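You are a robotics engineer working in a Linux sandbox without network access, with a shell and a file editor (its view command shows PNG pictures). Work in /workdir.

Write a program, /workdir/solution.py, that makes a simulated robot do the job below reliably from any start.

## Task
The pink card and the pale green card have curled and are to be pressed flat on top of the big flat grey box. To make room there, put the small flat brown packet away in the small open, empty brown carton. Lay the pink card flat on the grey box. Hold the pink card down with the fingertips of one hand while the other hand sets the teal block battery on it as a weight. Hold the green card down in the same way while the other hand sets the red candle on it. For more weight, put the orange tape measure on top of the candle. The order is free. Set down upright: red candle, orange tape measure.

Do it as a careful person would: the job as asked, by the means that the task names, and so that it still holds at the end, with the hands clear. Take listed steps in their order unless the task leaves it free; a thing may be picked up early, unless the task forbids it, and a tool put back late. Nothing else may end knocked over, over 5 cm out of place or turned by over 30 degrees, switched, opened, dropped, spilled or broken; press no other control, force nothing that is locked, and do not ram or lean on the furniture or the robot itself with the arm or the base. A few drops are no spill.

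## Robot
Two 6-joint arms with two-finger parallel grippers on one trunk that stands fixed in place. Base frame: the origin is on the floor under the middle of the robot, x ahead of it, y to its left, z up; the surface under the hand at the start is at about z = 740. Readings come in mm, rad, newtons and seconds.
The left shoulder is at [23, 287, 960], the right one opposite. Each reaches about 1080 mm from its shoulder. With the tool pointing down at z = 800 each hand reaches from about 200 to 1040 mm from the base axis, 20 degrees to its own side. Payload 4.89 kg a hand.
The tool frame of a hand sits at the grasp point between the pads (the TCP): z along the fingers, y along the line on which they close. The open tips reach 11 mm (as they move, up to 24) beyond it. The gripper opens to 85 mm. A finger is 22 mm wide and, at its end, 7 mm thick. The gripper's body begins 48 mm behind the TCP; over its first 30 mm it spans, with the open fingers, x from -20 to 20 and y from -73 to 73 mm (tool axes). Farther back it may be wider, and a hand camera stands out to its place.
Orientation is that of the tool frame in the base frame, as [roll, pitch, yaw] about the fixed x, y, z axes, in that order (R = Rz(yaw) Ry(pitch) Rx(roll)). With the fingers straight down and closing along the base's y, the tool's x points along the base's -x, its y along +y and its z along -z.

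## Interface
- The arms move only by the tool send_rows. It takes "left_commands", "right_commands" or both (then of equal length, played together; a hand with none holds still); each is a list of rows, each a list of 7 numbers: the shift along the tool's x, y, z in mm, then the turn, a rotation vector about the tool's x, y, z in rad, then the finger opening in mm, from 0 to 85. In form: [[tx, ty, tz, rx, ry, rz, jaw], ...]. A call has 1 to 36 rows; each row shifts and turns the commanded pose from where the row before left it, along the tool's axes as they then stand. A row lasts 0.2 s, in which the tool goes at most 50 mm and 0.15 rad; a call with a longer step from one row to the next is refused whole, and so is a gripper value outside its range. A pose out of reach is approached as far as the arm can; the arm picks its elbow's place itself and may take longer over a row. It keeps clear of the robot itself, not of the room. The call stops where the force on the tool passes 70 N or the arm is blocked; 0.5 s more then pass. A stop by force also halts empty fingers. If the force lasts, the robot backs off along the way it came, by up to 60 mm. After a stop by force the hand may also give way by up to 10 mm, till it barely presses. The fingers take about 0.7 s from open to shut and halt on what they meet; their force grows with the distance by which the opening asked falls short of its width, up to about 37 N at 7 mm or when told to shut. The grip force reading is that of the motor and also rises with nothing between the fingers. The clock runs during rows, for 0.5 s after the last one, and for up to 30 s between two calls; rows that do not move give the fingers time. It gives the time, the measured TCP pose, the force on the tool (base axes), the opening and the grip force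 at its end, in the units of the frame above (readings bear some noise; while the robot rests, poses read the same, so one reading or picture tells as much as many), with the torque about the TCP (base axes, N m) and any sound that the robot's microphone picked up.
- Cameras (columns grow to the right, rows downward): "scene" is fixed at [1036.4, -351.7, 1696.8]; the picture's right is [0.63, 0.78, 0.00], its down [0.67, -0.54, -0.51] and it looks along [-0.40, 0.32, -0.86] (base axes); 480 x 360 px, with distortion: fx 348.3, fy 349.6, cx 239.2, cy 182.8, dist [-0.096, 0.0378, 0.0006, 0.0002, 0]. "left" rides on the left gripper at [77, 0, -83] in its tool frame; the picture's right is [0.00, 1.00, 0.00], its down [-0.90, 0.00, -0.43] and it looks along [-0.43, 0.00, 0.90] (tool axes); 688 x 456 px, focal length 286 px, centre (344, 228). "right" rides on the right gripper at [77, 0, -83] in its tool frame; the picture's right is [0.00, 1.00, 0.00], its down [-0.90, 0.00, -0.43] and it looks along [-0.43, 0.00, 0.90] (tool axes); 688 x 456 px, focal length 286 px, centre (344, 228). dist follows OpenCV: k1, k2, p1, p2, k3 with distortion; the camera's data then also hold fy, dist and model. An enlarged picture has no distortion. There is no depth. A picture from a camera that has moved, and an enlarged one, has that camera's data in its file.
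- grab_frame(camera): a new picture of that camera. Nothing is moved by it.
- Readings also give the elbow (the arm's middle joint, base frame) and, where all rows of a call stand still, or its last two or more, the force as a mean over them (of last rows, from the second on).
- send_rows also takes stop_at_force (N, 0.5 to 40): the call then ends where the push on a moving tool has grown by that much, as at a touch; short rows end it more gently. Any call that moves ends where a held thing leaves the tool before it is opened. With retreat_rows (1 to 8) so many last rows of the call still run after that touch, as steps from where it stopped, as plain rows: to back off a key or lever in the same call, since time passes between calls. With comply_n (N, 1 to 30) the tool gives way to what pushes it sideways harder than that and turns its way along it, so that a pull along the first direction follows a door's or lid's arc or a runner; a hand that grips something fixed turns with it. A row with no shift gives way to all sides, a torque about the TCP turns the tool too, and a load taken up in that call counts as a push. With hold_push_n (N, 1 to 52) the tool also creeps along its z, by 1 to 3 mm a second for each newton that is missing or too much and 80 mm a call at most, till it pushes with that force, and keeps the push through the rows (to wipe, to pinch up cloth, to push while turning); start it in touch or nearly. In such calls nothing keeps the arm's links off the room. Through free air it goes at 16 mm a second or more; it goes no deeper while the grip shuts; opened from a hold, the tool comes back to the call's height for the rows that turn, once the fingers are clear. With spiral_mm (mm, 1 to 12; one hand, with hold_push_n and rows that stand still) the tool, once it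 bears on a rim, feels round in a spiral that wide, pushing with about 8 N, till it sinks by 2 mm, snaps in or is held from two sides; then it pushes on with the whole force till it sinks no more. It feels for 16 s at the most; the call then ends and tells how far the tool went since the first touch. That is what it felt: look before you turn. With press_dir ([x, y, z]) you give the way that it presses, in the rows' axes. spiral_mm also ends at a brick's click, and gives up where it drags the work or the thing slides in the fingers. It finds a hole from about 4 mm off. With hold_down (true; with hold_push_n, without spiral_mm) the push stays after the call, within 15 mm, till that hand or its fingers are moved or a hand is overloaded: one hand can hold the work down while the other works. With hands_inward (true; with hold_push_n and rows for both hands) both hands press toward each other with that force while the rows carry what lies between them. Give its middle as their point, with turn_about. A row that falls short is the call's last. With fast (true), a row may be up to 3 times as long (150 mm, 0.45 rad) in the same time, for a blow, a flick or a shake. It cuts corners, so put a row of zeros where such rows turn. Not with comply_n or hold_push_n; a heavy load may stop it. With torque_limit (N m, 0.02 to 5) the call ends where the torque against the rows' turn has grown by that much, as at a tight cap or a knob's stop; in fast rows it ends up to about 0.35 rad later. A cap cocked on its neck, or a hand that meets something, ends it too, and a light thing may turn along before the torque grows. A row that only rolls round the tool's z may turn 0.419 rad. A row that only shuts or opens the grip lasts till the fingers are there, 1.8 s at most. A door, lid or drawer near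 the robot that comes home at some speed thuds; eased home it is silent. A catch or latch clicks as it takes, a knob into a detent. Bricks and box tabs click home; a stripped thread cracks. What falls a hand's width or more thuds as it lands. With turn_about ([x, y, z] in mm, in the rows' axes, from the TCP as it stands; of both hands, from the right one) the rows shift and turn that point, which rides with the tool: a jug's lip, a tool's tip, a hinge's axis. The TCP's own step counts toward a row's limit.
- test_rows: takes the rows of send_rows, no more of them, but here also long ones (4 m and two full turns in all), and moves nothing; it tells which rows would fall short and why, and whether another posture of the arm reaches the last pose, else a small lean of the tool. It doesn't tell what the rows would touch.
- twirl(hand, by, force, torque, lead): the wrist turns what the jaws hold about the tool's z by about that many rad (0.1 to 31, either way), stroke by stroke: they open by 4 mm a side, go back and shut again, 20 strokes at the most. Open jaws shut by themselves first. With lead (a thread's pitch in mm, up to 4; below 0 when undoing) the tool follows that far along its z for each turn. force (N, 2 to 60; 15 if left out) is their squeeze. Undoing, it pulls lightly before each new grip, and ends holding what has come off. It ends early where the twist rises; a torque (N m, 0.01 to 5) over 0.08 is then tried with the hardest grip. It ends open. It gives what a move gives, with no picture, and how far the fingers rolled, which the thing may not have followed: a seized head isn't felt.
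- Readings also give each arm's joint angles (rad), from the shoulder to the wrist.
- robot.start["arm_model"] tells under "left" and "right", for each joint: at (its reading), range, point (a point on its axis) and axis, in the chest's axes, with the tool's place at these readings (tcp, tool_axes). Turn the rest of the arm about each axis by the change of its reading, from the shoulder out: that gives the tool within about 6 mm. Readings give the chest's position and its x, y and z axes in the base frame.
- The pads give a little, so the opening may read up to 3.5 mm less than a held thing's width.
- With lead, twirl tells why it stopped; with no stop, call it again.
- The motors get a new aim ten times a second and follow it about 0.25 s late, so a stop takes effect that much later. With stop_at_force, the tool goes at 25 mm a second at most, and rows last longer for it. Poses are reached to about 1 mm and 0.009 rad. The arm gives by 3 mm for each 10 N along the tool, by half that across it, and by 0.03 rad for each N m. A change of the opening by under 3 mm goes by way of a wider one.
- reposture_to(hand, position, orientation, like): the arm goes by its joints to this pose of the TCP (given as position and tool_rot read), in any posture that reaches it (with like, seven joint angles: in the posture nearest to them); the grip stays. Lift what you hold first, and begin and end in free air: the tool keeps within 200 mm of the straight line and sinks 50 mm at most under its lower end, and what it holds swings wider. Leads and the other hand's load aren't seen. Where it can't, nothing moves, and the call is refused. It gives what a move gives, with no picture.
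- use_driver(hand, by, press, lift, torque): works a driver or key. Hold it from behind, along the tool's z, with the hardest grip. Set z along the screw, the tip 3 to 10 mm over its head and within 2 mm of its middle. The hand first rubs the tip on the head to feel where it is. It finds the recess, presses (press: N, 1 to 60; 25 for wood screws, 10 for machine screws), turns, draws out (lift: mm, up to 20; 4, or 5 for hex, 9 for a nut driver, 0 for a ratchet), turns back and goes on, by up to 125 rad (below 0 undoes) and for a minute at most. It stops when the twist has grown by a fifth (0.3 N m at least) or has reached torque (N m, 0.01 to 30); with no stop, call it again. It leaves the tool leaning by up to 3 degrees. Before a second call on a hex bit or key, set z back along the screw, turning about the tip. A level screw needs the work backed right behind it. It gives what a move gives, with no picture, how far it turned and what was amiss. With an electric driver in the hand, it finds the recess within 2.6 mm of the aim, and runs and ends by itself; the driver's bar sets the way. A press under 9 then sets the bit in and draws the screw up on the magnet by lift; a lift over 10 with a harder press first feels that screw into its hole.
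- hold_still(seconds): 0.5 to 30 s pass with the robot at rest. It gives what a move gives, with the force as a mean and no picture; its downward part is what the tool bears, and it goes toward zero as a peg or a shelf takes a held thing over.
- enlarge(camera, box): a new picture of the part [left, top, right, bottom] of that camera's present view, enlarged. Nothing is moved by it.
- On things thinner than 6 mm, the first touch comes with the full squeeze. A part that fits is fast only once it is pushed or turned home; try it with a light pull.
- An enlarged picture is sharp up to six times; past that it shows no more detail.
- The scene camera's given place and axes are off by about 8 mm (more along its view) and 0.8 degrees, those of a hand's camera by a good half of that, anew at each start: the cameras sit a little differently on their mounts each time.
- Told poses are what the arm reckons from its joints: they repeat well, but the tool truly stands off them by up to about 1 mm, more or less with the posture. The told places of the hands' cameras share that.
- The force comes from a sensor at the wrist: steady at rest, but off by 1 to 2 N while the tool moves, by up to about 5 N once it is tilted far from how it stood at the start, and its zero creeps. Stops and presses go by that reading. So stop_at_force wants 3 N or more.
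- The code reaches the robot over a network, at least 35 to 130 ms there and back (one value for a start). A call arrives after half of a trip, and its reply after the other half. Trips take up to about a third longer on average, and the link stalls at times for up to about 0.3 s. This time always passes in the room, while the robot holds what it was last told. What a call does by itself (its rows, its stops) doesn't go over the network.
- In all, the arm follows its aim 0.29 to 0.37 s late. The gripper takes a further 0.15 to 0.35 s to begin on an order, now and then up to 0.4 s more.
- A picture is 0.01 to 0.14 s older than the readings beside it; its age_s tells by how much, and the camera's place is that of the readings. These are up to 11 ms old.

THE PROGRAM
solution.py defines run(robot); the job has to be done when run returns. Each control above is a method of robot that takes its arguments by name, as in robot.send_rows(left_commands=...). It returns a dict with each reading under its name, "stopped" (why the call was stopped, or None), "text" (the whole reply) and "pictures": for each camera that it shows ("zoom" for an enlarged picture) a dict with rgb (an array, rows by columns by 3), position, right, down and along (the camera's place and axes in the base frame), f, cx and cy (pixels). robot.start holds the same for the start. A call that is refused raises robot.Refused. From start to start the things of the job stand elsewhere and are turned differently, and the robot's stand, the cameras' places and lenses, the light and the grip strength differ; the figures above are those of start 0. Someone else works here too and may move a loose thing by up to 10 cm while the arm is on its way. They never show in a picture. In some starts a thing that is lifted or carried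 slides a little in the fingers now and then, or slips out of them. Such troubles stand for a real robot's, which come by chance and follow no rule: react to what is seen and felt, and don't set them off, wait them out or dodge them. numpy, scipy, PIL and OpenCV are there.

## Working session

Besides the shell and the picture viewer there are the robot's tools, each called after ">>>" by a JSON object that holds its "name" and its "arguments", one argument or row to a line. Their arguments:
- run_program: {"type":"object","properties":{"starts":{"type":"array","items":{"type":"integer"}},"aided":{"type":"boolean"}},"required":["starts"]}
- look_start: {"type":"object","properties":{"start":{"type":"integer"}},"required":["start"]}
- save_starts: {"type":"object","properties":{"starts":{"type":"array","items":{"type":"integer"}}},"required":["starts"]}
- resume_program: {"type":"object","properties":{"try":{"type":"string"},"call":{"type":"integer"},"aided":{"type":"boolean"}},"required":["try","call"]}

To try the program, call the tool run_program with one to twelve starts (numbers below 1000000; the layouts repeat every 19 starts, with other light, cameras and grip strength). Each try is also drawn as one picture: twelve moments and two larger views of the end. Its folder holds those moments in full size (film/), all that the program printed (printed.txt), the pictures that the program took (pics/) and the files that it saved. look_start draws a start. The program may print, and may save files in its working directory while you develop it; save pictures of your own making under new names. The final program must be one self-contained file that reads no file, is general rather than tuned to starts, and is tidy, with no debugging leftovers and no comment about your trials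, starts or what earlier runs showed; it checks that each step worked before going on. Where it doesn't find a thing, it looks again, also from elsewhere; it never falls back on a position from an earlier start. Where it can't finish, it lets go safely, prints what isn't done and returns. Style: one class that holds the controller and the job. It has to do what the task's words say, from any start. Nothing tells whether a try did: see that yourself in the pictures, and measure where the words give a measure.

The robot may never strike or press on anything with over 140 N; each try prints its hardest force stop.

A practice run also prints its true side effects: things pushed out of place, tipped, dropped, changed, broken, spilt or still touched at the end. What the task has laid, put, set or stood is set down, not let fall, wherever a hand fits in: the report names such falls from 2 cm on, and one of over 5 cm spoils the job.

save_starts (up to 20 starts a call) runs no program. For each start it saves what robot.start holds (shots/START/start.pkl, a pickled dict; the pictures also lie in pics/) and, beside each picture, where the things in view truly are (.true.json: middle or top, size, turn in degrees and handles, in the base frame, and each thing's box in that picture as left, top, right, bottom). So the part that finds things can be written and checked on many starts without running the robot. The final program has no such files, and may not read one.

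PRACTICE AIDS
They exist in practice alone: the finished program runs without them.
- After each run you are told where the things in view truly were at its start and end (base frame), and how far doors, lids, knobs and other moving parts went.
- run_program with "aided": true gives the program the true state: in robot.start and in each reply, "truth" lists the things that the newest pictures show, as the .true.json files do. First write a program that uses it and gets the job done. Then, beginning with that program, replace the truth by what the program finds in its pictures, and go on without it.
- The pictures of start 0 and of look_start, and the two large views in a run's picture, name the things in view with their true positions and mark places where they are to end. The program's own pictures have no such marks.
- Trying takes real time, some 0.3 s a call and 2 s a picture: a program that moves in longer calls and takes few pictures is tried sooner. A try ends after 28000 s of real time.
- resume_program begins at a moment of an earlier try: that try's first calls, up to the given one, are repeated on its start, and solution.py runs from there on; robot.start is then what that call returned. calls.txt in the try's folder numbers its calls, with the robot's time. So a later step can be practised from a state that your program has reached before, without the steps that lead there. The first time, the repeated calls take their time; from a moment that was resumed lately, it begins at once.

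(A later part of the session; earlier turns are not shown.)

```bash
cd /workdir/dev; sed -n 471,920p core.py
```

```text
    def shorten(self, hand, way):
        """The cheapest way through some of the corners and midpoints of a way, with its cost."""
        stops = way[:1] + [q for a, b in zip(way, way[1:]) for q in ((a + b) / 2, b)]
        best = [(0.0, stops[:1])]
        for q in stops[1:]:
            best.append(min([(cost + self.price(hand, part[-1], q), part + [q]) for cost, part in best], key=COST))
        return best[-1] if best[-1][0] < np.inf else (np.inf, way)

    def route(self, hand, goal, search=True):
        """Corner postures of a clear way to a goal posture, or None.

        Ways grow from both ends by plain detours and, if none of them join and a search is wanted, at random.
        """
        def grow(tree, cost, way, q):
            cost += self.price(hand, way[-1], q, joining=False)
            if cost < np.inf:
                tree.append((cost, way + [q]))
            return cost < np.inf

        def join(outs, backs, tries):
            pairs = [(first + last + 25 * np.abs(out[-1] - back[-1])[:3].sum(), first + last, out, back)
                     for (first, out), (last, back) in product(outs, backs)]
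            for _, cost, out, back in sorted(pairs, key=COST)[:tries]:
                cost += self.price(hand, out[-1], back[-1])
                if cost < np.inf:
                    yield cost, out + back[::-1]

        trees = [(0.0, [self.joints(hand)])], [(0.0, [goal])]
        for tree in trees:
            for q in self.detours(hand, tree[0][1][0]):
                grow(tree, *tree[0], q)
        found, chance = list(islice(join(*trees, 200), 12)), np.random.default_rng(0)
        low, high = self.limits[hand].T
        for k in range(600 if search and not found else 0):
            tree, other = trees[k % 2], trees[1 - k % 2]
            cost, way = min([tree[i] for i in chance.integers(len(tree), size=2)], key=COST)
            offset = chance.normal((0, -0.1, 0, 0, 0, 0), (0.4, 0.3, 0.4, 0.6, 0.5, 0.8))
            offset += (other[0][1][0] - way[-1]) / 3
            if grow(tree, cost, way, np.clip(way[-1] + chance.uniform(0.1, 1) * offset, low + 0.05, high - 0.05)):
                ends = (other, tree[-1:]) if k % 2 else (tree[-1:], other)
                found += [self.shorten(hand, way) for _, way in islice(join(*ends, 3), 1)]
            if len(found) == 4:
                break
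        return min(found, key=COST)[1] if found else None

    def travel(self, hand, goal, then=(), alone=False):
        """Takes an arm to a posture by a clear way.

        Unless it is to go alone, the other arm first makes room for it and for the postures in then.
        """
        other, needed, way = OTHER[hand], np.vstack([goal, *then]), None
        direct = self.sample(hand, [self.joints(hand), goal], 60.0) if self.held[hand] else needed
        if alone or self.apart(hand, np.vstack([direct, needed])) > 35:
            way = self.route(hand, goal, search=alone)
        for mover in () if alone else (other, hand, other):
            if way is None:
                self.make_way(mover, needed if mover == other else None)
                way = self.route(hand, goal) if self.apart(hand, needed) > 20 else None
        if way is None:
            self.snags[hand].append(goal)
            raise RuntimeError(f"there is no clear way for the {hand} arm")
        self.follow(hand, way)

    def apart(self, hand, postures):
        """The least gap between an arm in these postures and the other as it stands."""
        return ball_distance(bulky(self.balls(hand, postures, 85.0)), self.body(OTHER[hand])).min()

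    def make_way(self, hand, needed=None):
        """Draws an arm back to its own side, well clear of the postures that the other needs.

        A load goes no farther than it has to.
        """
        other, loaded = OTHER[hand], bool(self.held[hand])
        if loaded:
            x, y, z, yaw = combinations([-90, 0, 90], [0, 80, 160, 260], [0, 70, 140, 240], [-0.8, 0, 0.8])
            poses = turn(2, yaw) @ self.tool(hand)
            poses[:, :3, 3] = self.tool(hand)[:3, 3] + np.c_[x, SIDE[hand] * y, z]
            penalty = norm([x, y, 1.5 * z], axis=0) / 250 + np.maximum(self.front - poses[:, 0, 3], 0) / 20
        else:
            x, y, z, yaw = combinations([280, 380, 480], np.arange(250, 800, 110), [1020, 1140, 1260],
                                        np.arange(-2, 3) * 0.8)
            poses, penalty = shift(x, SIDE[hand] * y, z) @ pointing(yaw, 0), np.abs(y - 450) / 1000
        postures = [self.joints(other)] if needed is None else self.sample(other, [self.joints(other), *needed], 120.0)
        swept = bulky(self.balls(other, np.array(postures)))[:, SHOULDER_END:FINGERS + 4].reshape(-1, 4)
        how = dict(haste=0.5, spare=8.0, loaded=True) if loaded else dict(spare=25.0)
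        options = self.rate(hand, poses[None], self.gap(hand), penalty, **how)
        spots = []
        for cost, _, (q,) in options[:150]:
            apart = ball_distance(bulky(self.balls(hand, q))[SHOULDER_END:], swept).min()
            spots.append((cost + np.exp((60 - apart) / 25), q))
        spots = [q for _, q in sorted(spots, key=COST)]
        for q, search in [(q, False) for q in spots[:5]] + [(q, True) for q in spots[:2]]:
            way = self.route(hand, q, search)
            if way is not None:
                self.follow(hand, way)
                return

    def follow(self, hand, way):
        """Runs a way in rows, slowly with a load."""
        q = self.sample(hand, way, 20.0 if self.held[hand] else 40.0)[1:]
        stopped = self.send({hand: self.links(hand, q)[-1]})
        if stopped or np.abs(self.joints(hand) - q[-1]).max() > 0.15:
            self.snag(hand, stopped or "it took another posture")

    # ---------------------------------------------------------------- pictures

    def snap(self, hand):
        """A picture of a hand's camera, with its pose and the pixels that the robot leaves free."""
        return self.as_view(hand, self.robot.grab_frame(camera=hand)["pictures"][hand])

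    def as_view(self, hand, picture):
        told = np.eye(4)
        told[:3] = np.stack([picture[key] for key in ("right", "down", "along", "position")], 1)
        lens = np.array([[picture["f"], 0, picture["cx"] - 0.5], [0, picture["f"], picture["cy"] - 0.5], [0, 0, 1]])
        view = dict(hand=hand, rgb=picture["rgb"], told=told, pose=told @ self.mount[hand], lens=lens, blobs={})
        hidden = np.zeros(view["rgb"].shape[:2], np.uint8)
        for balls, own in ((self.balls(hand)[FINGERS:], True), (self.balls(OTHER[hand]), False)):
            pixels, depths = self.project(view, balls[:, :3])
            for pixel, depth, radius in zip(pixels, depths, balls[:, 3]):
                if depth > radius:
                    cv2.circle(hidden, pixel.astype(int).tolist(), int(lens[0, 0] * (1.1 * radius + 3) / depth), 1, -1)
            if own:
                hidden = np.maximum.accumulate(hidden, axis=0)
                hidden[-32:] = 1
        view["free"] = 1 - hidden
        view["inner"] = cv2.erode(view["free"], np.ones((7, 7)), borderType=cv2.BORDER_CONSTANT, borderValue=0)
        return view

    @staticmethod
    def project(view, points):
        """Pixels and depths of points."""
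        seen = (points - view["pose"][:3, 3]) @ view["pose"][:3, :3] @ view["lens"].T
        return seen[..., :2] / np.maximum(seen[..., 2:], 1), seen[..., 2]

    @staticmethod
    def ground(view, pixel, height):
        """Where the ray of a pixel meets a height."""
        ray = view["pose"][:3, :3] @ inv(view["lens"]) @ np.r_[pixel, 1]
        return view["pose"][:3, 3] + ray * (height - view["pose"][2, 3]) / min(ray[2], -1e-3)

    def balance(self, hand, views):
        """Takes what is nearly grey in a camera's pictures as its white."""
        pixels = np.vstack([view["rgb"][::6, ::6].reshape(-1, 3) for view in views]).astype(float)
        top = pixels.max(1)
        grey = pixels[(np.ptp(pixels, axis=1) < 0.28 * top) & (top > 70) & (top < 245)]
        self.white[hand] = np.median(grey / grey.mean(1, keepdims=True), 0) * np.median(grey)

    def shades(self, view, rgb):
        """Hue, saturation and brightness of pixels of a view."""
        hsv = cv2.cvtColor((rgb / self.white[view["hand"]]).astype(np.float32), cv2.COLOR_RGB2HSV)
        hsv[..., 0] = (hsv[..., 0] + 130) % 360 - 130
        return hsv

    def coloured(self, view, colour):
        """The free pixels within ranges of hue, saturation and brightness."""
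        if "hsv" not in view:
            view["hsv"] = self.shades(view, cv2.GaussianBlur(view["rgb"].astype(np.float32), (0, 0), 1.0))
        low, high = np.array(colour, float).T
        return cv2.inRange(view["hsv"], low, high) & view["free"]

    @staticmethod
    def probe(image, pixels):
        """An image's values at a grid of pixels."""
        return cv2.remap(image, pixels.astype(np.float32), None, cv2.INTER_LINEAR)

    def blobs(self, view, name):
        """Outlines of the patches that have a thing's colour. A packet that has fallen may lie in the shade."""
        if name not in view["blobs"]:
            mask = self.coloured(view, THINGS[name]["colour"])
            if name == "packet" and name in self.origin:
                mask = (mask | self.coloured(view, SHADED_PACKET)) & ~self.carton_pixels(view, self.carton, 6)
            mask = cv2.morphologyEx(mask, cv2.MORPH_OPEN, np.ones((3, 3)))
            mask = cv2.morphologyEx(mask, cv2.MORPH_CLOSE, np.ones((5, 5)))
            outlines = cv2.findContours(mask, cv2.RETR_EXTERNAL, cv2.CHAIN_APPROX_NONE)[0]
            view["blobs"][name] = [outline[:, 0] for outline in outlines if cv2.contourArea(outline) > 30]
        return view["blobs"][name]

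    # ---------------------------------------------------------------- finding things

    def rim(self, view, points, solids):
        """Points spread round the outline of a convex shape, as far as a view shows it, and the outward normals."""
        pixels, depth = self.project(view, points)
        if depth.min() < 25:
            return points[:0], pixels[:0]
        ring = cv2.convexHull(pixels.astype(np.float32), returnPoints=False)[:, 0]
        ring = np.r_[ring, ring[0]]
        sides = np.diff(pixels[ring], axis=0)
        ends = np.r_[0, np.cumsum(norm(sides, axis=1))]
        marks = (np.arange(RIM_POINTS) + 0.5) / RIM_POINTS * ends[-1]
        rim = np.stack([np.interp(marks, ends, column) for column in points[ring].T], -1)
        normals = sides[np.searchsorted(ends, marks) - 1, ::-1] * (1, -1)
        shown = self.probe(view["inner"], self.project(view, rim)[0][None])[0] > 0
        shown &= ~screened(view["pose"][:3, 3], rim, solids)
        return rim[shown], normals[shown] / norm(normals[shown], axis=1)[:, None]

    def trace(self, view, name, pose, reach, solids):
        """Searches across a thing's outline for where its hue really ends.

        Returns a row for each point: its place, the outward direction, how far out the edge is, how plain it is
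        (0 to 1), and how far off it may well be.
        """
        points, normals = self.rim(view, place(pose, corners(name)), solids)
        if not len(points):
            return np.zeros((0, 9))
        pixels, depth = self.project(view, points)
        scale = depth / view["lens"][0, 0]
        steps = np.linspace(-1, 1, 41) * np.maximum(1.25 * reach / scale, 12)[:, None]
        grid = pixels[:, None] + steps[..., None] * normals[:, None]
        grid = grid[:, :, None] + np.arange(-1, 2)[:, None] * (normals[:, None, None, ::-1] * (1.5, -1.5))
        colours = self.probe(view["rgb"], grid.reshape(len(points), -1, 2)).reshape(grid.shape[:3] + (3,)).mean(2)
        hue, saturation, light = np.moveaxis(self.shades(view, colours), -1, 0)
        (low, high), (faint, _), _ = THINGS[name]["colour"]
        tint = saturation * light / (light + 0.08) * np.clip(1 - np.maximum(low - hue, hue - high) / 8, 0, 1)
        contrast = (tint[:, 2:-6] - tint[:, 6:-2]) / (tint[:, 8:] + 0.03 + faint / 4)
        contrast = np.maximum(contrast, 0) * self.probe(view["inner"], grid[:, 4:-4, 1])
        offsets = steps[:, 4:-4] * scale[:, None]
        found = np.arange(len(points)), (np.sqrt(contrast) / (1 + (1.5 * offsets / reach) ** 2)).argmax(1)
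        outward = np.c_[normals, -((pixels - view["lens"][:2, 2]) * normals).sum(1) / view["lens"][0, 0]]
        return np.c_[points, outward @ view["pose"][:3, :3].T, offsets[found],
                     np.clip(2.5 * contrast[found] - 0.5, 0, 1), 2.0 + 1.2 * scale]

    def fit(self, name, views, pose, spread, axes=np.eye(3), slack=25.0):
        """Fits a thing's outline to the views, shifting and turning it by about spread along the axes.

        Returns the merit and the pose. A view adds 0.4 if all of the outline lies on an edge, and more for lettering.
        """
        solids = self.solids({other: where for other, where in {**self.at, **self.loads()}.items() if other != name})
        if name == "packet" and name in self.origin:
            solids.append((self.carton @ shift(z=-CARTON[2] / 2), CARTON))
        frame, x = shift(*pose[:3, 3]), np.zeros(6)
        frame[:3, :3] = axes
        rest = inv(frame) @ pose
        for reach in np.geomspace(slack, 5, 7) if np.any(spread) else ():
            rows = np.vstack([self.trace(view, name, pose, reach, solids) for view in views])
            points, outward, (offsets, plain, doubt) = rows[:, :3], rows[:, 3:6], rows[:, 6:].T
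            slopes = np.c_[outward @ axes, np.cross(points - pose[:3, 3], outward) @ axes] * spread
            wanted = offsets + slopes @ x
            for width in (reach, reach / 2, reach / 3, reach / 3):
                weighted = slopes.T * plain / doubt ** 2 / (1 + ((wanted - slopes @ x) / width) ** 2) ** 2
                x = np.linalg.solve(weighted @ slopes + np.eye(6), weighted @ wanted)
            pose = frame @ screw(x * spread) @ rest
        merit = 0.0
        for view in views:
            offsets, plain, doubt = self.trace(view, name, pose, 6.0, solids)[:, 6:].T
            merit += max((plain / (1 + (offsets / doubt) ** 4) - 0.6).sum() / RIM_POINTS, -0.1)
            if name == "battery" and max(self.lettering(view, pose @ turn(0, roll)) for roll in (0, np.pi)) > 0:
                merit += 0.25
        return merit, pose

    def on_box(self, point):
        return bool((np.abs(place(inv(self.box), [point])[0, :2]) < BOX[:2] / 2).all())

    def rests(self, name):
        """The ways a thing may rest: its axes, the height of its middle, and whether it is on the box."""
        sides = {"candle": (1,), "battery": (1, 0), "tape measure": (1, 0)}.get(name, ())
        size = np.array(THINGS[name]["size"])
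        ways = [(axes, level + np.abs(axes[2, :3]) @ size / 2, level > TABLE)
                for axes in (np.eye(4), *(turn(axis, np.pi / 2) for axis in sides)) for level in (TABLE, BOX_TOP)]
        if name == "tape measure":
            ways.append((np.eye(4), BOX_TOP + THINGS["candle"]["size"][2] + 1 + size[2] / 2, True))
        if name == "pink card":
            ways.append((turn(1, 1e-3), BOX_TOP + 20, False))
        if name == "packet" and name in self.origin:
            ways += [(turn(1, lean), TABLE + 44, False) for lean in (-0.8, 0.8)]
        return ways

    @staticmethod
    def freedom(name, pose):
        """How far a fit may shift and turn a thing: only a card or packet that lies askew may leave its level."""
        if name in ("pink card", "packet") and pose[2, 2] < 1 - 1e-9:
            return 30, 30, 25, 0.2, 0.2, 0.8
        return 30, 30, 0, 0, 0, 0 if name == "candle" and pose[2, 2] > 0.9 else 0.8

    def guesses(self, name, views, near):
        """Where the patches of a thing's colour suggest it may rest: the middle and the axes."""
        size, found = np.array(THINGS[name]["size"], float), []
        anywhere = self.box is None or name == "green card"
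        for axes, height, boxed in self.rests(name):
            spots = []
            for view in views:
                for blob in self.blobs(view, name):
                    spot = self.ground(view, (blob.min(0) + blob.max(0)) / 2, height)
                    scale = self.project(view, spot)[1] / view["lens"][0, 0]
                    area = cv2.contourArea(cv2.convexHull(blob)) * scale ** 2
                    within = norm(spot[:2] - self.centre) < 900 if near is None else norm(spot[:2] - near[:2, 3]) < 250
                    if within and 0.2 < area * size.min() / size.prod() < 2.6:
                        spots += [spot] if anywhere or self.on_box(spot) == boxed else []
            spots = np.reshape(spots, (-1, 3))
            for _ in range(3):
                if len(spots):
                    close = norm(spots[:, None] - spots, axis=-1) < 28
                    group = close[close.sum(1).argmax()]
                    found.append((group.sum(), np.median(spots[group], 0), axes))
                    spots = spots[~group]
        return [(spot, axes) for count, spot, axes in found if count > 0.3 * max(map(COST, found))]

    def possible(self, name, pose):
        """Whether a pose can be true. A leaning packet has its foot on the table and is not inside another thing."""
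        if name != "packet" or pose[2, 2] > 0.99:
            return True
        return (abs(place(pose, corners(name))[:, 2].min() - TABLE) < 12
                and all(box_distance(pose[:3, 3], *solid) > 0 for solid in self.solids(self.without(name))))

    def locate(self, name, views, near=None, least=0.3):
        """Finds a thing in the views, with more than the least merit, and notes its pose; returns that merit or 0."""
        best = (least, None)
        for spot, axes in self.guesses(name, views, near):
            chosen = [view for view in views
                      if (np.abs(self.project(view, spot)[0] / view["lens"][:2, 2] - 1) < 1.1).all()]
            chosen = sorted(chosen, key=lambda view: norm(view["pose"][:3, 3] - spot))[:6]
            spread = self.freedom(name, axes)
            for yaw in np.arange(4 if spread[5] else 1) * np.pi / 4 if chosen else ():
                merit, pose = self.fit(name, chosen, shift(*spot) @ turn(2, yaw) @ axes, spread, slack=32.0)
                likely = 1.0 if axes[2, 2] == 1 else 0.95 if name in self.origin or "card" in name else 0.6
                best = max(best, (likely * merit * self.possible(name, pose), pose), key=COST)
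        if best[1] is None:
            return 0.0
        self.at[name] = self.right_way_up(name, best[1], views, near)
        return best[0]

    def wick(self, view, pose):
        """How plainly a view shows a thin dark line over the top of the candle in this pose."""
        pixel, depth = self.project(view, place(pose, [(0, 0, THINGS["candle"]["size"][2] / 2 + 6)])[0])
        grid = pixel + np.mgrid[-9:10, -9:10].T * 0.7 * view["lens"][0, 0] / max(depth, 30)
        light = self.probe(view["rgb"], grid).max(2) + np.float32(20)
        return (1 - light / cv2.morphologyEx(light, cv2.MORPH_CLOSE, np.ones((7, 7))))[4:-4, 4:-4].max()

    def lettering(self, view, pose):
        """1 if a view shows letters in the middle of the battery's top in this pose, -1 if it is plain, else 0."""
        face = np.mgrid[-17:18, -10:11, 8:9].reshape(3, -1).T
        pixels, sight = self.project(view, place(pose, face))[0][None], view["pose"][:3, 3] - pose[:3, 3]
        teal = self.probe(self.coloured(view, THINGS["battery"]["colour"]), pixels).mean()
        if teal < 0.55 or norm(sight) > 450 or sight @ pose[:3, 2] < 0.4 * norm(sight):
            return 0
        saturation = self.shades(view, self.probe(view["rgb"], pixels))[0, :, 1]
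        pale = saturation < 0.72 * np.percentile(saturation, 80)
        return -1 if pale.mean() < 0.06 else int((np.abs(face[pale, :2].mean(0)) < (6, 3.5)).all())

    def right_way_up(self, name, pose, views, before):
        """A pose with z toward the thing's top, as told by a wick or lettering, or else the end that fell forward."""
        def evidence(pose):
            forward = pose[:3, 2] @ ((0, 0, 1) if before is None else pose[:3, 3] - place(before, [(0, 0, -200)])[0])
            mark = {"candle": self.wick, "battery": self.lettering}.get(name)
            return 0.08 * np.sign(forward) + (sum(mark(view, pose) for view in views) if mark else 0)

        if name == "packet" or pose[2, 2] > 0.5 and not (name == "battery" and name in self.origin):
            return pose
        return max(pose, pose @ turn(0, np.pi), key=evidence)

    def track(self, name, views, trust=0.08):
        """Corrects a thing's pose from new views, or finds it nearby; returns the merit, or 0 if it is not seen."""
        known = self.at[name]
        merit, pose = self.fit(name, views, known, self.freedom(name, known))
        merit *= self.possible(name, pose)
        if merit > 0.1:
            self.at[name] = self.right_way_up(name, pose, views, known)
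        return self.locate(name, views, known, max(merit + trust, 0.17)) or merit * (merit > 0.1)

    def overhead(self, view, image, xs, ys, height):
        """An image of a view laid on a level grid, and the weight that it deserves there."""
        pixels, depth = self.project(view, np.stack(np.broadcast_arrays(xs[:, None], ys, height), -1))
        u, v = np.moveaxis(pixels.astype(np.float32), -1, 0)
        weight = cv2.remap(view["inner"], u, v, cv2.INTER_NEAREST) * (depth > 50) / np.maximum(depth, 50) ** 2
        return cv2.remap(image, u, v, cv2.INTER_LINEAR), weight

    def rectangle(self, views, size, height, middle, reach, yaws):
        """The level rectangle near a point whose sides lie best on edges in the views: its pose and score."""
        cell, (long, across) = 2.0, np.round(np.asarray(size[:2]) / 4).astype(int)
        span = int((reach + norm(size[:2]) / 2) / cell) + 2
        steps = np.arange(-span, span + 1) * cell
        edges, total = 0.0, 1e-12
        for view in views:
            light = np.log(view["rgb"].astype(np.float32).mean(2) + 12)
            image, weight = self.overhead(view, light, middle[0] + steps, middle[1] + steps, height)
            gx, gy = np.gradient(cv2.GaussianBlur(image, (0, 0), 0.8))
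            edges = edges + np.stack([gx * gx, gx * gy, gy * gy], -1) * (weight / (gx * gx + gy * gy + 9e-4))[..., None]
            total = total + weight[..., None]
        edges, best = (edges / total).astype(np.float32), (-1.0, None)
        inside = np.hypot(steps[:, None], steps) <= reach
        for yaw in yaws:
            c, s = np.cos(yaw), np.sin(yaw)
            level = cv2.warpAffine(edges, cv2.getRotationMatrix2D((span, span), -np.degrees(yaw), 1), edges.shape[:2])
            ends = cv2.blur(level @ np.float32([c * c, 2 * c * s, s * s]), (2 * across + 1, 1))
            sides = cv2.blur(level @ np.float32([s * s, -2 * c * s, c * c]), (1, 2 * long + 1))
            score = sum(np.sqrt(np.roll(ends, k * long, 0).clip(0)) + np.sqrt(np.roll(sides, k * across, 1).clip(0))
                        for k in (-1, 1)) * inside / 4
            i, j = np.unravel_index(score.argmax(), score.shape)
            if score[i, j] > best[0]:
                best = (score[i, j], shift(*middle[:2], height) @ turn(2, yaw) @ shift(steps[i], steps[j]))
        return best[1], best[0]

    def find_carton(self, views):
        """The carton's rim: round a dark brown patch that stays put at the rim's height from every side."""
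        xs, ys = np.arange(250, 1100, 10.0), np.arange(-1000, 1000, 10.0)
        laid = [self.overhead(view, self.coloured(view, CARTON_INSIDE), xs, ys, CARTON_RIM) for view in views]
        brown = sum(mask * weight for mask, weight in laid) / (sum(weight for _, weight in laid) + 1e-5)
        peak, rims = cv2.blur(brown, (7, 7)) - cv2.blur(brown, (31, 31)), []
        for _ in range(3):
            i, j = np.unravel_index(peak.argmax(), peak.shape)
            rims.append(self.rectangle(views, CARTON - WALL, CARTON_RIM, (xs[i], ys[j]), 90, deg(np.arange(0, 180, 3))))
            peak[np.hypot(xs[:, None] - xs[i], ys - ys[j]) < 150] = -1
        return max(rims, key=lambda rim: rim[1])

    def find_edge(self, views):
        """Where the table ends toward the robot, to be safe a little nearer: the plainest line across at its height."""
        xs, ys = np.arange(180, self.front + 60, 2.0), self.centre[1] + np.arange(-600, 500, 4.0)
        laid = [self.overhead(view, np.log(view["rgb"] + np.float32(15)), xs, ys, TABLE) for view in views]
        steps = sum(np.gradient(cv2.blur(image, (15, 3)), axis=0) * weight[..., None] for image, weight in laid)
        return xs[np.median(norm(steps, axis=-1) / (sum(weight for _, weight in laid) + 1e-9), 1).argmax()] - 3

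    # ---------------------------------------------------------------- mapping the table

    def calibrate(self, views):
        """Finds how each camera really sits on its hand, from features that several views share."""
        sift, features, pairs = cv2.SIFT_create(900, contrastThreshold=0.015), [], []
        for view in views:
            points, marks = sift.detectAndCompute(cv2.cvtColor(view["rgb"], cv2.COLOR_RGB2GRAY), view["inner"])
            rays = np.array([(p.pt[0] - 0.25, p.pt[1] - 0.25, 1) for p in points]) @ inv(view["lens"]).T
            features.append((rays / norm(rays, axis=1)[:, None], marks))
        told = np.array([view["told"] for view in views])
        for i, j in product(range(len(views)), repeat=2):
            if i < j and 50 < norm(told[i, :3, 3] - told[j, :3, 3]) < 480:
                pairs += [(i, j, *features[i][0][a.queryIdx], *features[j][0][a.trainIdx])
                          for a, b in cv2.BFMatcher().knnMatch(features[i][1], features[j][1], k=2)
                          if a.distance < 0.7 * b.distance]
        pairs, spread = np.array(pairs), np.array([4, 4, 4, 0.007, 0.007, 0.007])

        def mounts(x):
            return {hand: screw(six * spread) for hand, six in zip(SIDE, x.reshape(2, 6))}

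        def misfit(x, pairs):
            mount = mounts(x)
            first, second = (told @ np.array([mount[view["hand"]] for view in views]))[pairs[:, :2].T.astype(int)]
            a, b = (first[:, :3, :3] @ pairs[:, 2:5, None])[..., 0], (second[:, :3, :3] @ pairs[:, 5:, None])[..., 0]
            across_a, across_b = (np.cross(first[:, :3, 3] - second[:, :3, 3], ray) for ray in (a, b))
            return views[0]["lens"][0, 0] * (across_a * b).sum(1) / np.sqrt((across_a ** 2 + across_b ** 2).sum(1))

        x = np.zeros(12)
        for limit in (5.0, 1.5):
            good = pairs[np.abs(misfit(x, pairs)) < limit]
            x = least_squares(lambda x: np.r_[misfit(x, good), 1.5 * x], x, loss="soft_l1", f_scale=0.5).x
        self.mount = mounts(x)
        for view in views:
            view["pose"] = view["told"] @ self.mount[view["hand"]]

    @staticmethod
    def depth_points(view, neighbours):
        """Points in space for the pixels of a view that its neighbours match at one depth only."""
        def small(image):
```

```bash
cd /workdir/dev; sed -n 921,1370p core.py
```

```text
            return cv2.resize(image, None, fx=0.5, fy=0.5, interpolation=cv2.INTER_AREA)

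        def mean(image):
            return cv2.blur(image, (5, 5))

        lens = np.array([[0.5, 0, -0.25], [0, 0.5, -0.25], [0, 0, 1]]) @ view["lens"]
        (image, usable), *rest = [(np.sqrt(small(v["rgb"].astype(np.float32).mean(2)) + 4), small(v["inner"]))
                                  for v in [view] + neighbours]
        average = mean(image)
        variance = mean(image * image) - average ** 2 + 0.01
        nearness = np.linspace(1 / 1500, 1 / 150, 110)
        match, count = np.zeros((2, len(nearness)) + image.shape, np.float32)
        for neighbour, (other, valid) in zip(neighbours, rest):
            between = inv(neighbour["pose"]) @ view["pose"]
            for k, near in enumerate(nearness):
                plane = lens @ (between[:3, :3] + np.outer(between[:3, 3], (0, 0, near))) @ inv(lens)
                warped, seen = (cv2.warpPerspective(source, plane, image.shape[::-1], flags=kind | cv2.WARP_INVERSE_MAP)
                                for source, kind in ((other, cv2.INTER_LINEAR), (valid, cv2.INTER_NEAREST)))
                level = mean(warped)
                alike = 2 * (mean(warped * image) - level * average) / (mean(warped * warped) - level ** 2 + variance)
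                match[k] += seen * np.maximum(alike, 0)
                count[k] += seen
        match /= np.maximum(count, 2)
        v, u = np.nonzero((match[1:-1].max(0) > 0.6) & (usable > 0))
        curves = match[:, v, u]
        k = curves[1:-1].argmax(0) + 1
        before, best, after = (curves[k + d, np.arange(len(k))] for d in (-1, 0, 1))
        sure = best - (curves * (np.abs(np.arange(len(nearness))[:, None] - k) > 3)).max(0) > 0.06
        between = np.clip((after - before) / np.maximum(2 * (2 * best - before - after), 1e-6), -0.5, 0.5)
        near = nearness[k] + between * (nearness[1] - nearness[0])
        return place(view["pose"], np.c_[u, v, np.ones(len(u))] @ inv(lens).T / near[:, None])[sure]

    def point_cloud(self, views):
        """Points above the table on which at least three views agree."""
        clouds = []
        for view in views:
            same = [v for v in views if v is not view and v["hand"] == view["hand"]]
            same.sort(key=lambda v: norm(v["pose"][:3, 3] - view["pose"][:3, 3]))
            points = self.depth_points(view, same[:4])
            cells = (points - MAP_ORIGIN) / MAP_CELL
            clouds.append(points[((cells > 1.5) & (cells < np.subtract(MAP_SHAPE, (1, 1, 8)))).all(1)])
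        points = np.vstack(clouds)
        points = points[sum(cKDTree(cloud).query(points, distance_upper_bound=8)[0] < 8 for cloud in clouds) >= 3]
        return points[cKDTree(points).query(points, k=[12], distance_upper_bound=15)[0][:, 0] < 15]

    def carton_walls(self, points):
        """The carton's walls in its own frame, and each open flap as a plate from the rim to the edge seen over it."""
        local, walls = place(inv(self.carton), points), []
        for quarter in range(4):
            long, across = CARTON[:2] if quarter % 2 == 0 else CARTON[1::-1]
            rim = turn(2, quarter * np.pi / 2) @ shift(0, (across - WALL) / 2)
            walls.append((rim @ shift(z=-CARTON[2] / 2), (long, WALL, CARTON[2])))
            x, y, z = place(inv(rim), local).T
            over = (np.abs(x) < long / 2 - 25) & (np.abs(y - 15) < 30) & (z > 40) & (z < 130)
            if over.sum() > long:
                out, up = np.median(y[over]), np.median(z[over]) + 5
                flap = rim @ shift(0, out / 2, up / 2) @ turn(0, -np.arctan2(out, up))
                walls.append((flap, (long, 8, np.hypot(out, up))))
        return walls

    def build_map(self, points):
        """Keeps the box and the carton as shapes, and all that is no thing of the job as a distance field.

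        What is too low to tell from shadows is kept only as a density of litter.
        """
        self.walls = self.carton_walls(points)
        known = [(self.box @ shift(z=-BOX[2] / 2 - 10), BOX, 24), (self.box, (*BOX[:2] - 30, 50), 18),
                 (self.carton @ shift(z=-CARTON[2] / 2), CARTON, 24)]
        known += [(self.carton @ pose, size, 20) for pose, size in self.walls]
        known += [(pose, THINGS[name]["size"], 24) for name, pose in self.at.items() if name != "pink card"]
        if "pink card" in self.at:
            known.append((self.at["pink card"] @ shift(self.raised_end() * 75), (30, 120, 160), 16))
        for pose, size, margin in known:
            points = points[box_distance(points, pose, size) > margin]
        cells = np.round((points - MAP_ORIGIN) / MAP_CELL).astype(int)
        count = np.zeros(MAP_SHAPE)
        np.add.at(count, tuple(cells.T), 1)
        self.litter = ndimage.uniform_filter(count[..., :6].sum(2), 3)
        count[..., :5] = 0
        low = np.arange(MAP_SHAPE[2]) * MAP_CELL < 135
        count[low & (27 * ndimage.uniform_filter(count, 3) < 55)] = 0
        count[~low & (19 ** 2 * ndimage.uniform_filter(count[..., ~low].sum(2), 19) < 105)[..., None]] = 0
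        cluster = ndimage.label(count, np.ones((3, 3, 3)))[0]
        weight = np.bincount(cluster.ravel(), count.ravel())
        cells = np.argwhere(weight[cluster] >= np.where(low, 200, 45))
        heights = np.full(MAP_SHAPE[:2], -1)
        np.maximum.at(heights, (cells[:, 0], cells[:, 1]), cells[:, 2])
        tall = ndimage.grey_dilation(np.where(heights * MAP_CELL > 280, heights, -1), 3)
        for bridge in ((19, 1), (1, 19)):
            heights = np.maximum(heights, ndimage.grey_erosion(ndimage.grey_closing(tall, bridge), 3))
        squared = np.where(heights * MAP_CELL > 220, ndimage.grey_dilation(heights, 9), -1)
        heights = np.maximum(heights, ndimage.grey_dilation(squared, 3))
        self.clutter = MAP_CELL * ndimage.distance_transform_edt(np.arange(MAP_SHAPE[2]) > heights[..., None])

    def move_both(self, goals):
        """Takes both arms at once to postures high over the table."""
        count = max(len(self.sample(hand, [self.joints(hand), q], 42.0)) for hand, q in goals.items()) + 1
        stopped = self.send({hand: self.links(hand, np.linspace(self.joints(hand), q, count)[1:])[-1]
                             for hand, q in goals.items()})
        if stopped:
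            raise RuntimeError(f"the arms were stopped while looking round ({stopped})")

    def look_round(self):
        """Takes overlapping pictures of the whole work area from above."""
        views, aside = [], 60 * np.sin(self.rounds * np.array([2.0, 4.5]))
        self.rounds += 1
        for x, y, z, tilt, yaw in SURVEY:
            goals = {}
            for hand, side in SIDE.items():
                home = np.array([300, side * SHOULDER[1], z])
                spot = np.r_[(x, side * y) + aside + (self.centre - (435, 0)) * (0.6, 0.7), z]
                spots = home + np.linspace(1, 0, 30)[:, None] * (spot - home)
                q = self.solve(hand, shift(*spots.T) @ pointing(side * deg(yaw), deg(tilt)))
                goals[hand] = q[np.argmax(q[:, 2] > 0.45)]
            if self.clutter is not None and not views:
                for hand, q in goals.items():
                    self.travel(hand, q)
            self.move_both(goals)
            views += self.glance()
        return views

    def get_bearings(self):
        """Raises the hands and takes the middle of the work area from a first look."""
        self.move_both({hand: self.solve(hand, shift(z=1250 - self.tool(hand)[2, 3]) @ self.tool(hand))
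                        for hand in SIDE})
        views = self.glance()
        for view in views:
            self.balance(view["hand"], [view])
        self.centre = np.array([450.0, np.mean([self.tool(hand)[1, 3] for hand in SIDE])])
        if self.locate("pink card", views):
            self.centre = self.at["pink card"][:2, 3] + (0, 100)

    def survey(self):
        """Calibrates the cameras, finds everything and maps the clutter."""
        if self.clutter is None:
            self.get_bearings()
        self.understand(self.look_round())

    def understand(self, views):
        for hand in SIDE:
            self.balance(hand, [view for view in views if view["hand"] == hand])
        self.calibrate(views)
        known, self.at, self.box = self.at, {}, None
        on_top = [name for name in ("green card", "packet") if self.locate(name, views)]
        near, reach = (self.at[on_top[0]][:2, 3], 170) if on_top else (self.centre + (250, 0), 350)
        self.box, box_score = self.rectangle(views, BOX, BOX_TOP, near, reach, deg(np.arange(0, 180, 1.5)))
        self.at = {name: known[name] for name in ("green card", *self.done) if name in known}
        for name in THINGS:
            if name not in self.done:
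                self.locate(name, views)
        self.front = min([pose[0, 3] for pose in (self.box, *self.at.values())]) - 20
        self.edge = self.find_edge(views)
        self.carton, carton_score = self.find_carton(views)
        self.build_map(self.point_cloud(views))
        if min(box_score, carton_score) < 0.35:
            raise RuntimeError("the box or the carton cannot be made out")

    # ---------------------------------------------------------------- looking again

    def glance(self):
        return [self.snap(hand) for hand in SIDE]

    def watch(self, point, hand=None, busy=None, unlike=(), distance=230.0):
        """Aims a free hand's camera at a point, from another side than the views in unlike; returns the hand.

        With busy, the postures that the other arm is about to take, that arm is left alone.
        """
        yaw, tilt, far = combinations(deg(np.arange(0, 360, 30)), deg([-45, -25, 0, 25, 45]), [1.0, 1.5])
        poses = shift(*point) @ pointing(yaw, tilt) @ shift(-50, 0, -CAMERA[2] - far * distance)
        rays = place(poses, [CAMERA])[:, 0] - point
        sight = np.full((len(rays), 5, 4), 15.0)
        sight[..., :3] = point + np.linspace(0.3, 0.9, 5)[:, None] * rays[:, None]
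        rays /= norm(rays, axis=1)[:, None]
        penalty = far - rays[:, 2] + 2.0 * (np.min(self.room(sight), (0, 2)) < 0)
        for view in unlike:
            earlier = view["pose"][:3, 3] - point
            penalty += 2 * np.exp(-norm(rays - earlier / norm(earlier), axis=1) / 0.4)
        others = None
        if busy is not None:
            others = np.vstack([*bulky(self.balls(OTHER[hand], np.asarray(busy))), self.body(OTHER[hand])])
            penalty += 2.0 * (ball_distance(sight, others).min(1) < 0)
        options = [(*option, eye) for eye in ([hand] if hand else SIDE) if not self.held[eye]
                   for option in self.rate(eye, poses[None], 85.0, penalty, others=others, spare=20.0)[:3]]
        for _, _, q, eye in sorted(options, key=COST):
            if busy is None or self.route(eye, q[0], search=False) is not None:
                self.jaw[eye] = 85.0
                self.travel(eye, q[0], alone=busy is not None)
                return eye
        return None

    def find(self, name, enough=0.45):
        """Looks from several sides where a thing was last seen, then from farther off, then everywhere.

        Returns the views that it was found in.
        """
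        views, merit = [], 0.0
        for distance in (230.0, 210.0, 310.0, 400.0) if name in self.at else ():
            if merit < enough:
                hand = self.watch(self.at[name][:3, 3], unlike=views, distance=distance)
                views += [self.snap(hand)] if hand else self.glance()
                merit = self.track(name, views, trust=0.01)
        if not merit and not any(self.held.values()):
            self.at.pop(name, None)
            views = self.look_round()
            merit = self.locate(name, views)
        if not merit:
            raise RuntimeError(f"the {name} cannot be found")
        return views

    def confirm(self, *names):
        """Corrects the poses of things from where the cameras stand, or else looks for them."""
        views = self.glance()
        for name in names:
            if name not in self.at or not self.track(name, views):
                self.find(name, enough=0.25)

    def settle(self, look):
        """Looks, and again for as long as something is seen to move; returns how far things have moved or tipped."""
        def layout():
            return np.array([(*pose[:2, 3], 20 * pose[2, 2]) for pose in (self.box, self.carton, *self.at.values())])

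        first = latest = layout()
        for _ in range(8):
            look()
            earlier, latest = latest, layout()
            if norm(latest - earlier, axis=1).max() < 5:
                break
            self.reading.update(self.robot.hold_still(seconds=0.6))
        return norm(latest - first, axis=1).max()

    def silhouette(self, view, solids):
        """The pixels that some boxes cover."""
        mask, cube = np.zeros_like(view["free"]), np.array(list(product((-0.5, 0.5), repeat=3)))
        for pose, size in solids:
            pixels, depths = self.project(view, place(pose, cube * size))
            if depths.min() > 10:
                cv2.fillConvexPoly(mask, cv2.convexHull(pixels.astype(np.int32)), 1)
        return mask > 0

    def carton_pixels(self, view, pose, margin=0):
        """The pixels that the carton covers in a pose."""
        parts = [(shift(z=-CARTON[2] / 2), CARTON), *self.walls]
        return self.silhouette(view, [(pose @ part, np.add(size, 2 * margin)) for part, size in parts])

    def track_carton(self, view):
        """Slides the carton's shape over the brown in a view and fits its rim, to see whether it has been moved."""
        def cover(pose):
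            return brown[self.carton_pixels(view, pose)].sum()

        brown = self.coloured(view, CARDBOARD) - 0.5 * view["free"]
        for name, pose in self.loads().items():
            brown[self.silhouette(view, [(pose, THINGS[name]["size"])])] = 0
        pose = max(self.carton @ shift(*combinations(*[np.arange(-100, 101, 20)] * 2)), key=cover)
        for step in (12, 12, 12, 8, 8, 4, 4, 2, 2):
            x, y, yaw = combinations(*[(0, -step, step)] * 3)
            pose = max(pose @ shift(x, y) @ turn(2, yaw / 120), key=cover)
        yaws = np.arctan2(pose[1, 0], pose[0, 0]) + deg(np.arange(-6, 7))
        rim, score = self.rectangle([view], CARTON - WALL, CARTON_RIM, pose[:3, 3], 12, yaws)
        pose = rim if score > 0.55 else pose
        if norm(pose[:3, 3] - self.carton[:3, 3]) > 15:
            self.carton = pose

    def track_box(self, hand, busy):
        """Looks at the box with a free hand. If the green card on it has moved, the box may have gone along."""
        middle, known, views = self.box[:3, 3], self.at["green card"][:3, 3], []
        for distance in (280.0, 330.0, 380.0):
            self.watch(middle, hand, busy=busy, unlike=views, distance=distance)
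            views.append(self.snap(hand))
            if self.track("green card", views) and norm(self.at["green card"][:3, 3] - known) < 10:
                return views
        yaw, carried = np.arctan2(self.box[1, 0], self.box[0, 0]), middle + self.at["green card"][:3, 3] - known
        stayed = self.rectangle(views, BOX, BOX_TOP, middle, 6, yaw + deg(np.arange(-2, 3)))[1]
        pose, went = self.rectangle(views, BOX, BOX_TOP, carried, 30, yaw + deg(np.arange(-18, 19, 1.5)))
        if went > stayed + 0.05:
            self.box = pose
        return views

    def check_grasp(self, hand, views):
        """Corrects where the held thing sits between the fingers, if it has plainly slid or swung."""
        (name, grasp), tool, best = self.held[hand], self.tool(hand), -0.1
        firm, slid, swung = (1, 2, 1, 0, 0, 0), (10, 2, 25, 0, 0, 0), (10, 2, 25, 0, 0.3, 0)
        for spread, sunk, margin in ((firm, 0, 0.1), (slid, 0, 0.07), (swung, 0, 0.12), (slid, 0.4, 0.15)):
            start = shift(z=-sunk * THINGS[name]["size"][2]) @ tool @ inv(grasp)
            merit, pose = self.fit(name, views, start, spread, tool[:3, :3], 15.0)
            if merit > best + margin:
                best, self.held[hand] = merit, (name, inv(pose) @ tool)
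            best = max(best, 0)

    # ---------------------------------------------------------------- choosing grips and landings

    def raised_end(self):
        """Which way along the pink card its higher end lies."""
        return 1.0 if self.at["pink card"][2, 0] > 0 else -1.0

    def lies_flat(self, name):
        """Whether a thing is the pink card and lies so low and level that no finger gets under it."""
        return name == "pink card" and min(abs(self.at[name][2, 3] - level) for level in (TABLE, BOX_TOP)) < 5

    def pinches(self):
        """Ways to pinch the pink card by a corner that is raised or overhangs, with the pads flat on it."""
        name, size = "pink card", THINGS["pink card"]["size"]
        ends, wider = ([-1, 1], 35) if self.lies_flat(name) else ([self.raised_end()], 0)
        end, corner, slant, roll = combinations(ends, [-1, 1], deg(np.arange(-wider, 81 + wider, 5)), [-1, 1])
        tips = shift(end * (size[0] / 2 - 12), corner * (size[1] / 2 - 11), 0.5)
        axes = pointing(np.pi / 2 * (1 + end) + end * corner * slant, deg(91)) @ turn(2, roll * np.pi / 2)
        under = place(self.at[name] @ tips, [(0, 0, -6)])
        free = self.room(np.insert(under, 3, 5, -1), self.without(name))[1][:, 0] > 0
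        return tips @ axes @ shift(z=-fingertip(0)), np.zeros(len(end)), np.where(free, 0.3 * abs(slant - 0.5), np.inf)

    def grips(self, name):
        """Ways to grip a thing: tool poses in its frame, the widths gripped, and costs.

        On a fallen thing the fingertips stay short of the side that it will be set on.
        """
        if name == "pink card":
            return self.pinches()
        level, size = stance(name, self.at[name])
        tilts = np.arange(-60, 61, 10 if name == "packet" else 7.5)
        yaws = np.arange(0, 360, {"candle": 10, "packet": 180}.get(name, 90))
        yaw, tilt, higher, along = combinations(yaws, deg(tilts), [4, 14, 22] if THINGS[name]["size"][2] > 30 else [0],
                                                [-30, 0, 30] if name == "packet" else [0])
        width, depth = np.where(np.abs(yaw % 180 - 90) > 30, size[1], size[0]), min(size[2] / 2, 12)
        cost = 0.5 * np.abs(tilt) + 0.5 * (width > size[:2].min()) + (higher / 22) ** 2 / 2
        if not level[2, 2]:
            cost[(yaw % 90 > 0) | (higher > 4)] = np.inf
            higher = 17 * (width == THINGS["candle"]["size"][2])
        height = np.maximum(3 + depth * np.cos(tilt) + FINGER_HALF_WIDTH * np.abs(np.sin(tilt)) - size[2] / 2, higher)
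        beyond = 3 + depth * np.abs(np.sin(tilt)) + FINGER_HALF_WIDTH * np.cos(tilt) - (size[:2].sum() - width) / 2
        along = along - np.sign(tilt) * np.maximum(beyond, 0) * (level[2, 2] < 1)
        tips = level @ turn(2, deg(yaw)) @ shift(along, 0, height) @ pointing(0, tilt) @ shift(z=depth)
        return tips @ shift(z=-fingertip(width.clip(0, 85))), width, cost

    def opening(self, width):
        """How wide the fingers stand as they come to a thing or leave it."""
        return min(width + 25.0 / self.daring, 85.0) if width else 25.0

    def pick_ways(self, name):
        """For each grip, the tool's poses before the thing, on it, and with it lifted.

        At a card that lies flat the fingers slope down, and it swings in line with them as it is lifted.
        """
        grip, lift = self.at[name] @ self.grips(name)[0], 55.0
        if self.lies_flat(name):
            slope = turn(0, np.sign(grip[:, 2, 1]) * deg(28))
            grip, lift = grip @ shift(z=fingertip(0)) @ slope @ shift(z=-fingertip(0)), 110.0
        return np.array([grip @ shift(z=-way_in(name)), grip, shift(z=lift) @ grip])

    def choose_pick(self, name, plan_put):
        """The hand, grip and postures that serve best both for picking a thing up and for putting it down."""
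        grasps, widths, penalty = self.grips(name)
        ways, options = self.pick_ways(name), []
        for hand, width in product(SIDE, np.unique(widths)):
            rated = self.rate(hand, ways, self.opening(width), np.where(widths == width, penalty, np.inf),
                              things=self.without(name), touch=not width and not self.lies_flat(name))
            options += [(*option, hand) for option in rated]
        best, puts = (np.inf, None), {}
        for cost, option, q, hand in sorted(options, key=COST):
            if cost + min(puts.values(), default=0) / 2 > best[0] - 0.3 and best[1]:
                break
            hold = inv(grasps[option])[:3, 2 if name in BASES else 0:]
            key = (hand, q[0, 4] > 0, widths[option], *hold.round(2).ravel())
            if key not in puts:
                puts[key] = plan_put(hand, grasps[option], widths[option], q[-1])[0]
            if cost + puts[key] < best[0]:
                best = (cost + puts[key], (hand, option, q))
        return best[1]

    @staticmethod
    def put_ways(targets, grasp, lift, way_out):
        """For each target pose of a thing, the tool's poses over it, on the way down, at it and drawn back."""
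        down = targets @ grasp
        return np.array([shift(z=lift) @ down, shift(z=lift / 2) @ down, down, down @ shift(z=-way_out)])

    def carton_ways(self, grasp):
        """The packet is too long to lie across the carton and the hand too wide for the other way: it leans.

        Its foot goes close to the wall that it points at, so that its head comes to rest under the rim.
        """
        yaw, slope, lean, along = combinations(deg([-90, 90]), deg([48, 53, 58]), deg(np.arange(-24, 25, 6)),
                                               [-30, -18, 0, 18, 30])
        free_end_down = turn(1, slope) @ turn(2, np.pi * (grasp[0, 3] > 0))
        foot = CARTON[1] / 2 - WALL - 4 - place(free_end_down, corners("packet"))[..., 0].max(1)
        targets = shift(along) @ turn(1, lean) @ turn(2, yaw) @ shift(foot) @ free_end_down
        lowest = place(targets, corners("packet"))[..., 2].min(1)
        targets = self.carton @ shift(z=WALL - CARTON[2] - lowest) @ targets
        ways = self.put_ways(targets, grasp, 125.0, 90.0)
        ways[0] = self.carton @ shift(0, -16 * np.sign(yaw)) @ inv(self.carton) @ ways[0]
        return ways, 2 * np.abs(slope - deg(53)) + 2.5 * np.abs(lean) + np.abs(along) / 200

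    def card_margin(self, pose, things):
        """How far a card in a pose (or in many) stays within the edges of the box and clear of things."""
        outline = place(pose, lattice("pink card")[2::5])
        margin = (BOX[:2] / 2 - np.abs(place(inv(self.box), outline)[..., :2])).min((-2, -1))
        for name, where in things.items():
            margin = np.minimum(margin, box_distance(outline, where, np.add(THINGS[name]["size"], (0, 0, 40))).min(-1))
        return margin

    def card_ways(self, grasp):
        """The tool's poses over a place on the box, with the far edge down, the near edge let down, and drawn back.

        For each way that the card may be turned, the two best free places are kept.
        """
        xs, ys = np.arange(-90, 91, 30), np.arange(-60, 61, 30)
        x, y, yaw, pitch = combinations(xs, ys, deg(np.arange(0, 360, 15)), deg([25, 33]))
        spots = self.box @ shift(x, y, 0.5) @ turn(2, yaw)
        flat, margin = spots @ grasp, self.card_margin(spots, self.without("pink card"))
        penalty = np.exp(-margin / 15) + 2 * (pitch - pitch.min()) + spots[:, 0, 3] / 600
        penalty = np.where(margin > 10, penalty, np.inf).reshape(len(xs) * len(ys), -1)
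        np.put_along_axis(penalty, penalty.argsort(0)[2:], np.inf, 0)
        up, reach = np.sign(grasp[2, 1]), place(inv(grasp), corners("pink card"))[:, 2].max()
        tilted = flat @ shift(z=reach) @ turn(0, up * pitch) @ shift(z=-reach)
        lowest = place(tilted @ inv(grasp), corners("pink card"))[..., 2].min(1)
        tilted = shift(z=BOX_TOP + 1.5 - lowest) @ tilted
        tips = flat @ shift(z=fingertip(0))
        tips[:, 2, 3] = BOX_TOP + 8
        steep = turn(0, up * deg(50)) @ shift(0, up * 10, -fingertip(20))
        clear = tips @ shift(z=-32) @ steep
        ways = np.array([shift(z=45.0) @ tilted, tilted, tips @ steep, clear, shift(z=60.0) @ clear])
        return ways, penalty.ravel()

    def stack_ways(self, name, grasp, base, along=0.0):
        """Ways to stand a thing on another, turned any way, this far along it from its middle."""
        spot = self.at[base] @ shift(along, 0, (THINGS[base]["size"][2] + THINGS[name]["size"][2]) / 2)
        return self.put_ways(spot @ turn(2, deg(np.arange(0, 360, 15))), grasp, 45.0, way_in(name)), 0.0

    def parking(self, name):
        """A function that gives, for a grasp, the ways to set a thing aside on a free part of the box.

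        It goes upright or else nearer to that, turned handily for the next grip; at need it goes back as it lay.
        """
        lying, others = {**self.origin, **self.at}[name], self.without(name)
        x, y, yaw = combinations(np.arange(-105, 106, 35), np.arange(-90, 91, 45), deg(np.arange(0, 360, 30)))
        spots, size = self.box @ shift(x, y) @ turn(2, yaw), np.array(THINGS[name]["size"])
        crowded = np.full(len(spots), name == "pink card")
        for other, pose in others.items():
            crowded |= box_distance(spots[:, :3, 3], pose, THINGS[other]["size"]) < norm(size[:2]) / 2
        stances = [np.eye(4)] if lying[2, 2] > 0.5 else [np.eye(4), lying]
        if lying[2, 2] < -0.5:
            stances += [turn(0, np.pi / 2), turn(0, -np.pi / 2)]
        targets = np.vstack([spots[~crowded] @ shift(z=sides[2] / 2) @ level.T
                             for level, sides in (stance(name, pose) for pose in stances)])
        top = targets[:, 2, 2].round()
        side = np.where(top, targets[:, :2, 1].T, targets[:, :2, 2].T)
        grips = shift(*targets[:, :3, 3].T + [[0], [0], [20]]) @ pointing(np.arctan2(*-side[::-1]), deg(52))
        regrip = np.where(top < 1, 8.0, 0.0)
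        for hand, roll in product(SIDE, (0, np.pi)):
            ways = np.array([grips @ shift(z=-way_in(name)), grips]) @ turn(2, roll)
            for cost, option, _ in self.rate(hand, ways, 70.0, np.where(top < 1, 0, np.inf), things=others):
                regrip[option] = min(regrip[option], cost)
        penalty = np.r_[10 * (1 - top) + regrip, np.inf if name in self.at else 40]
```

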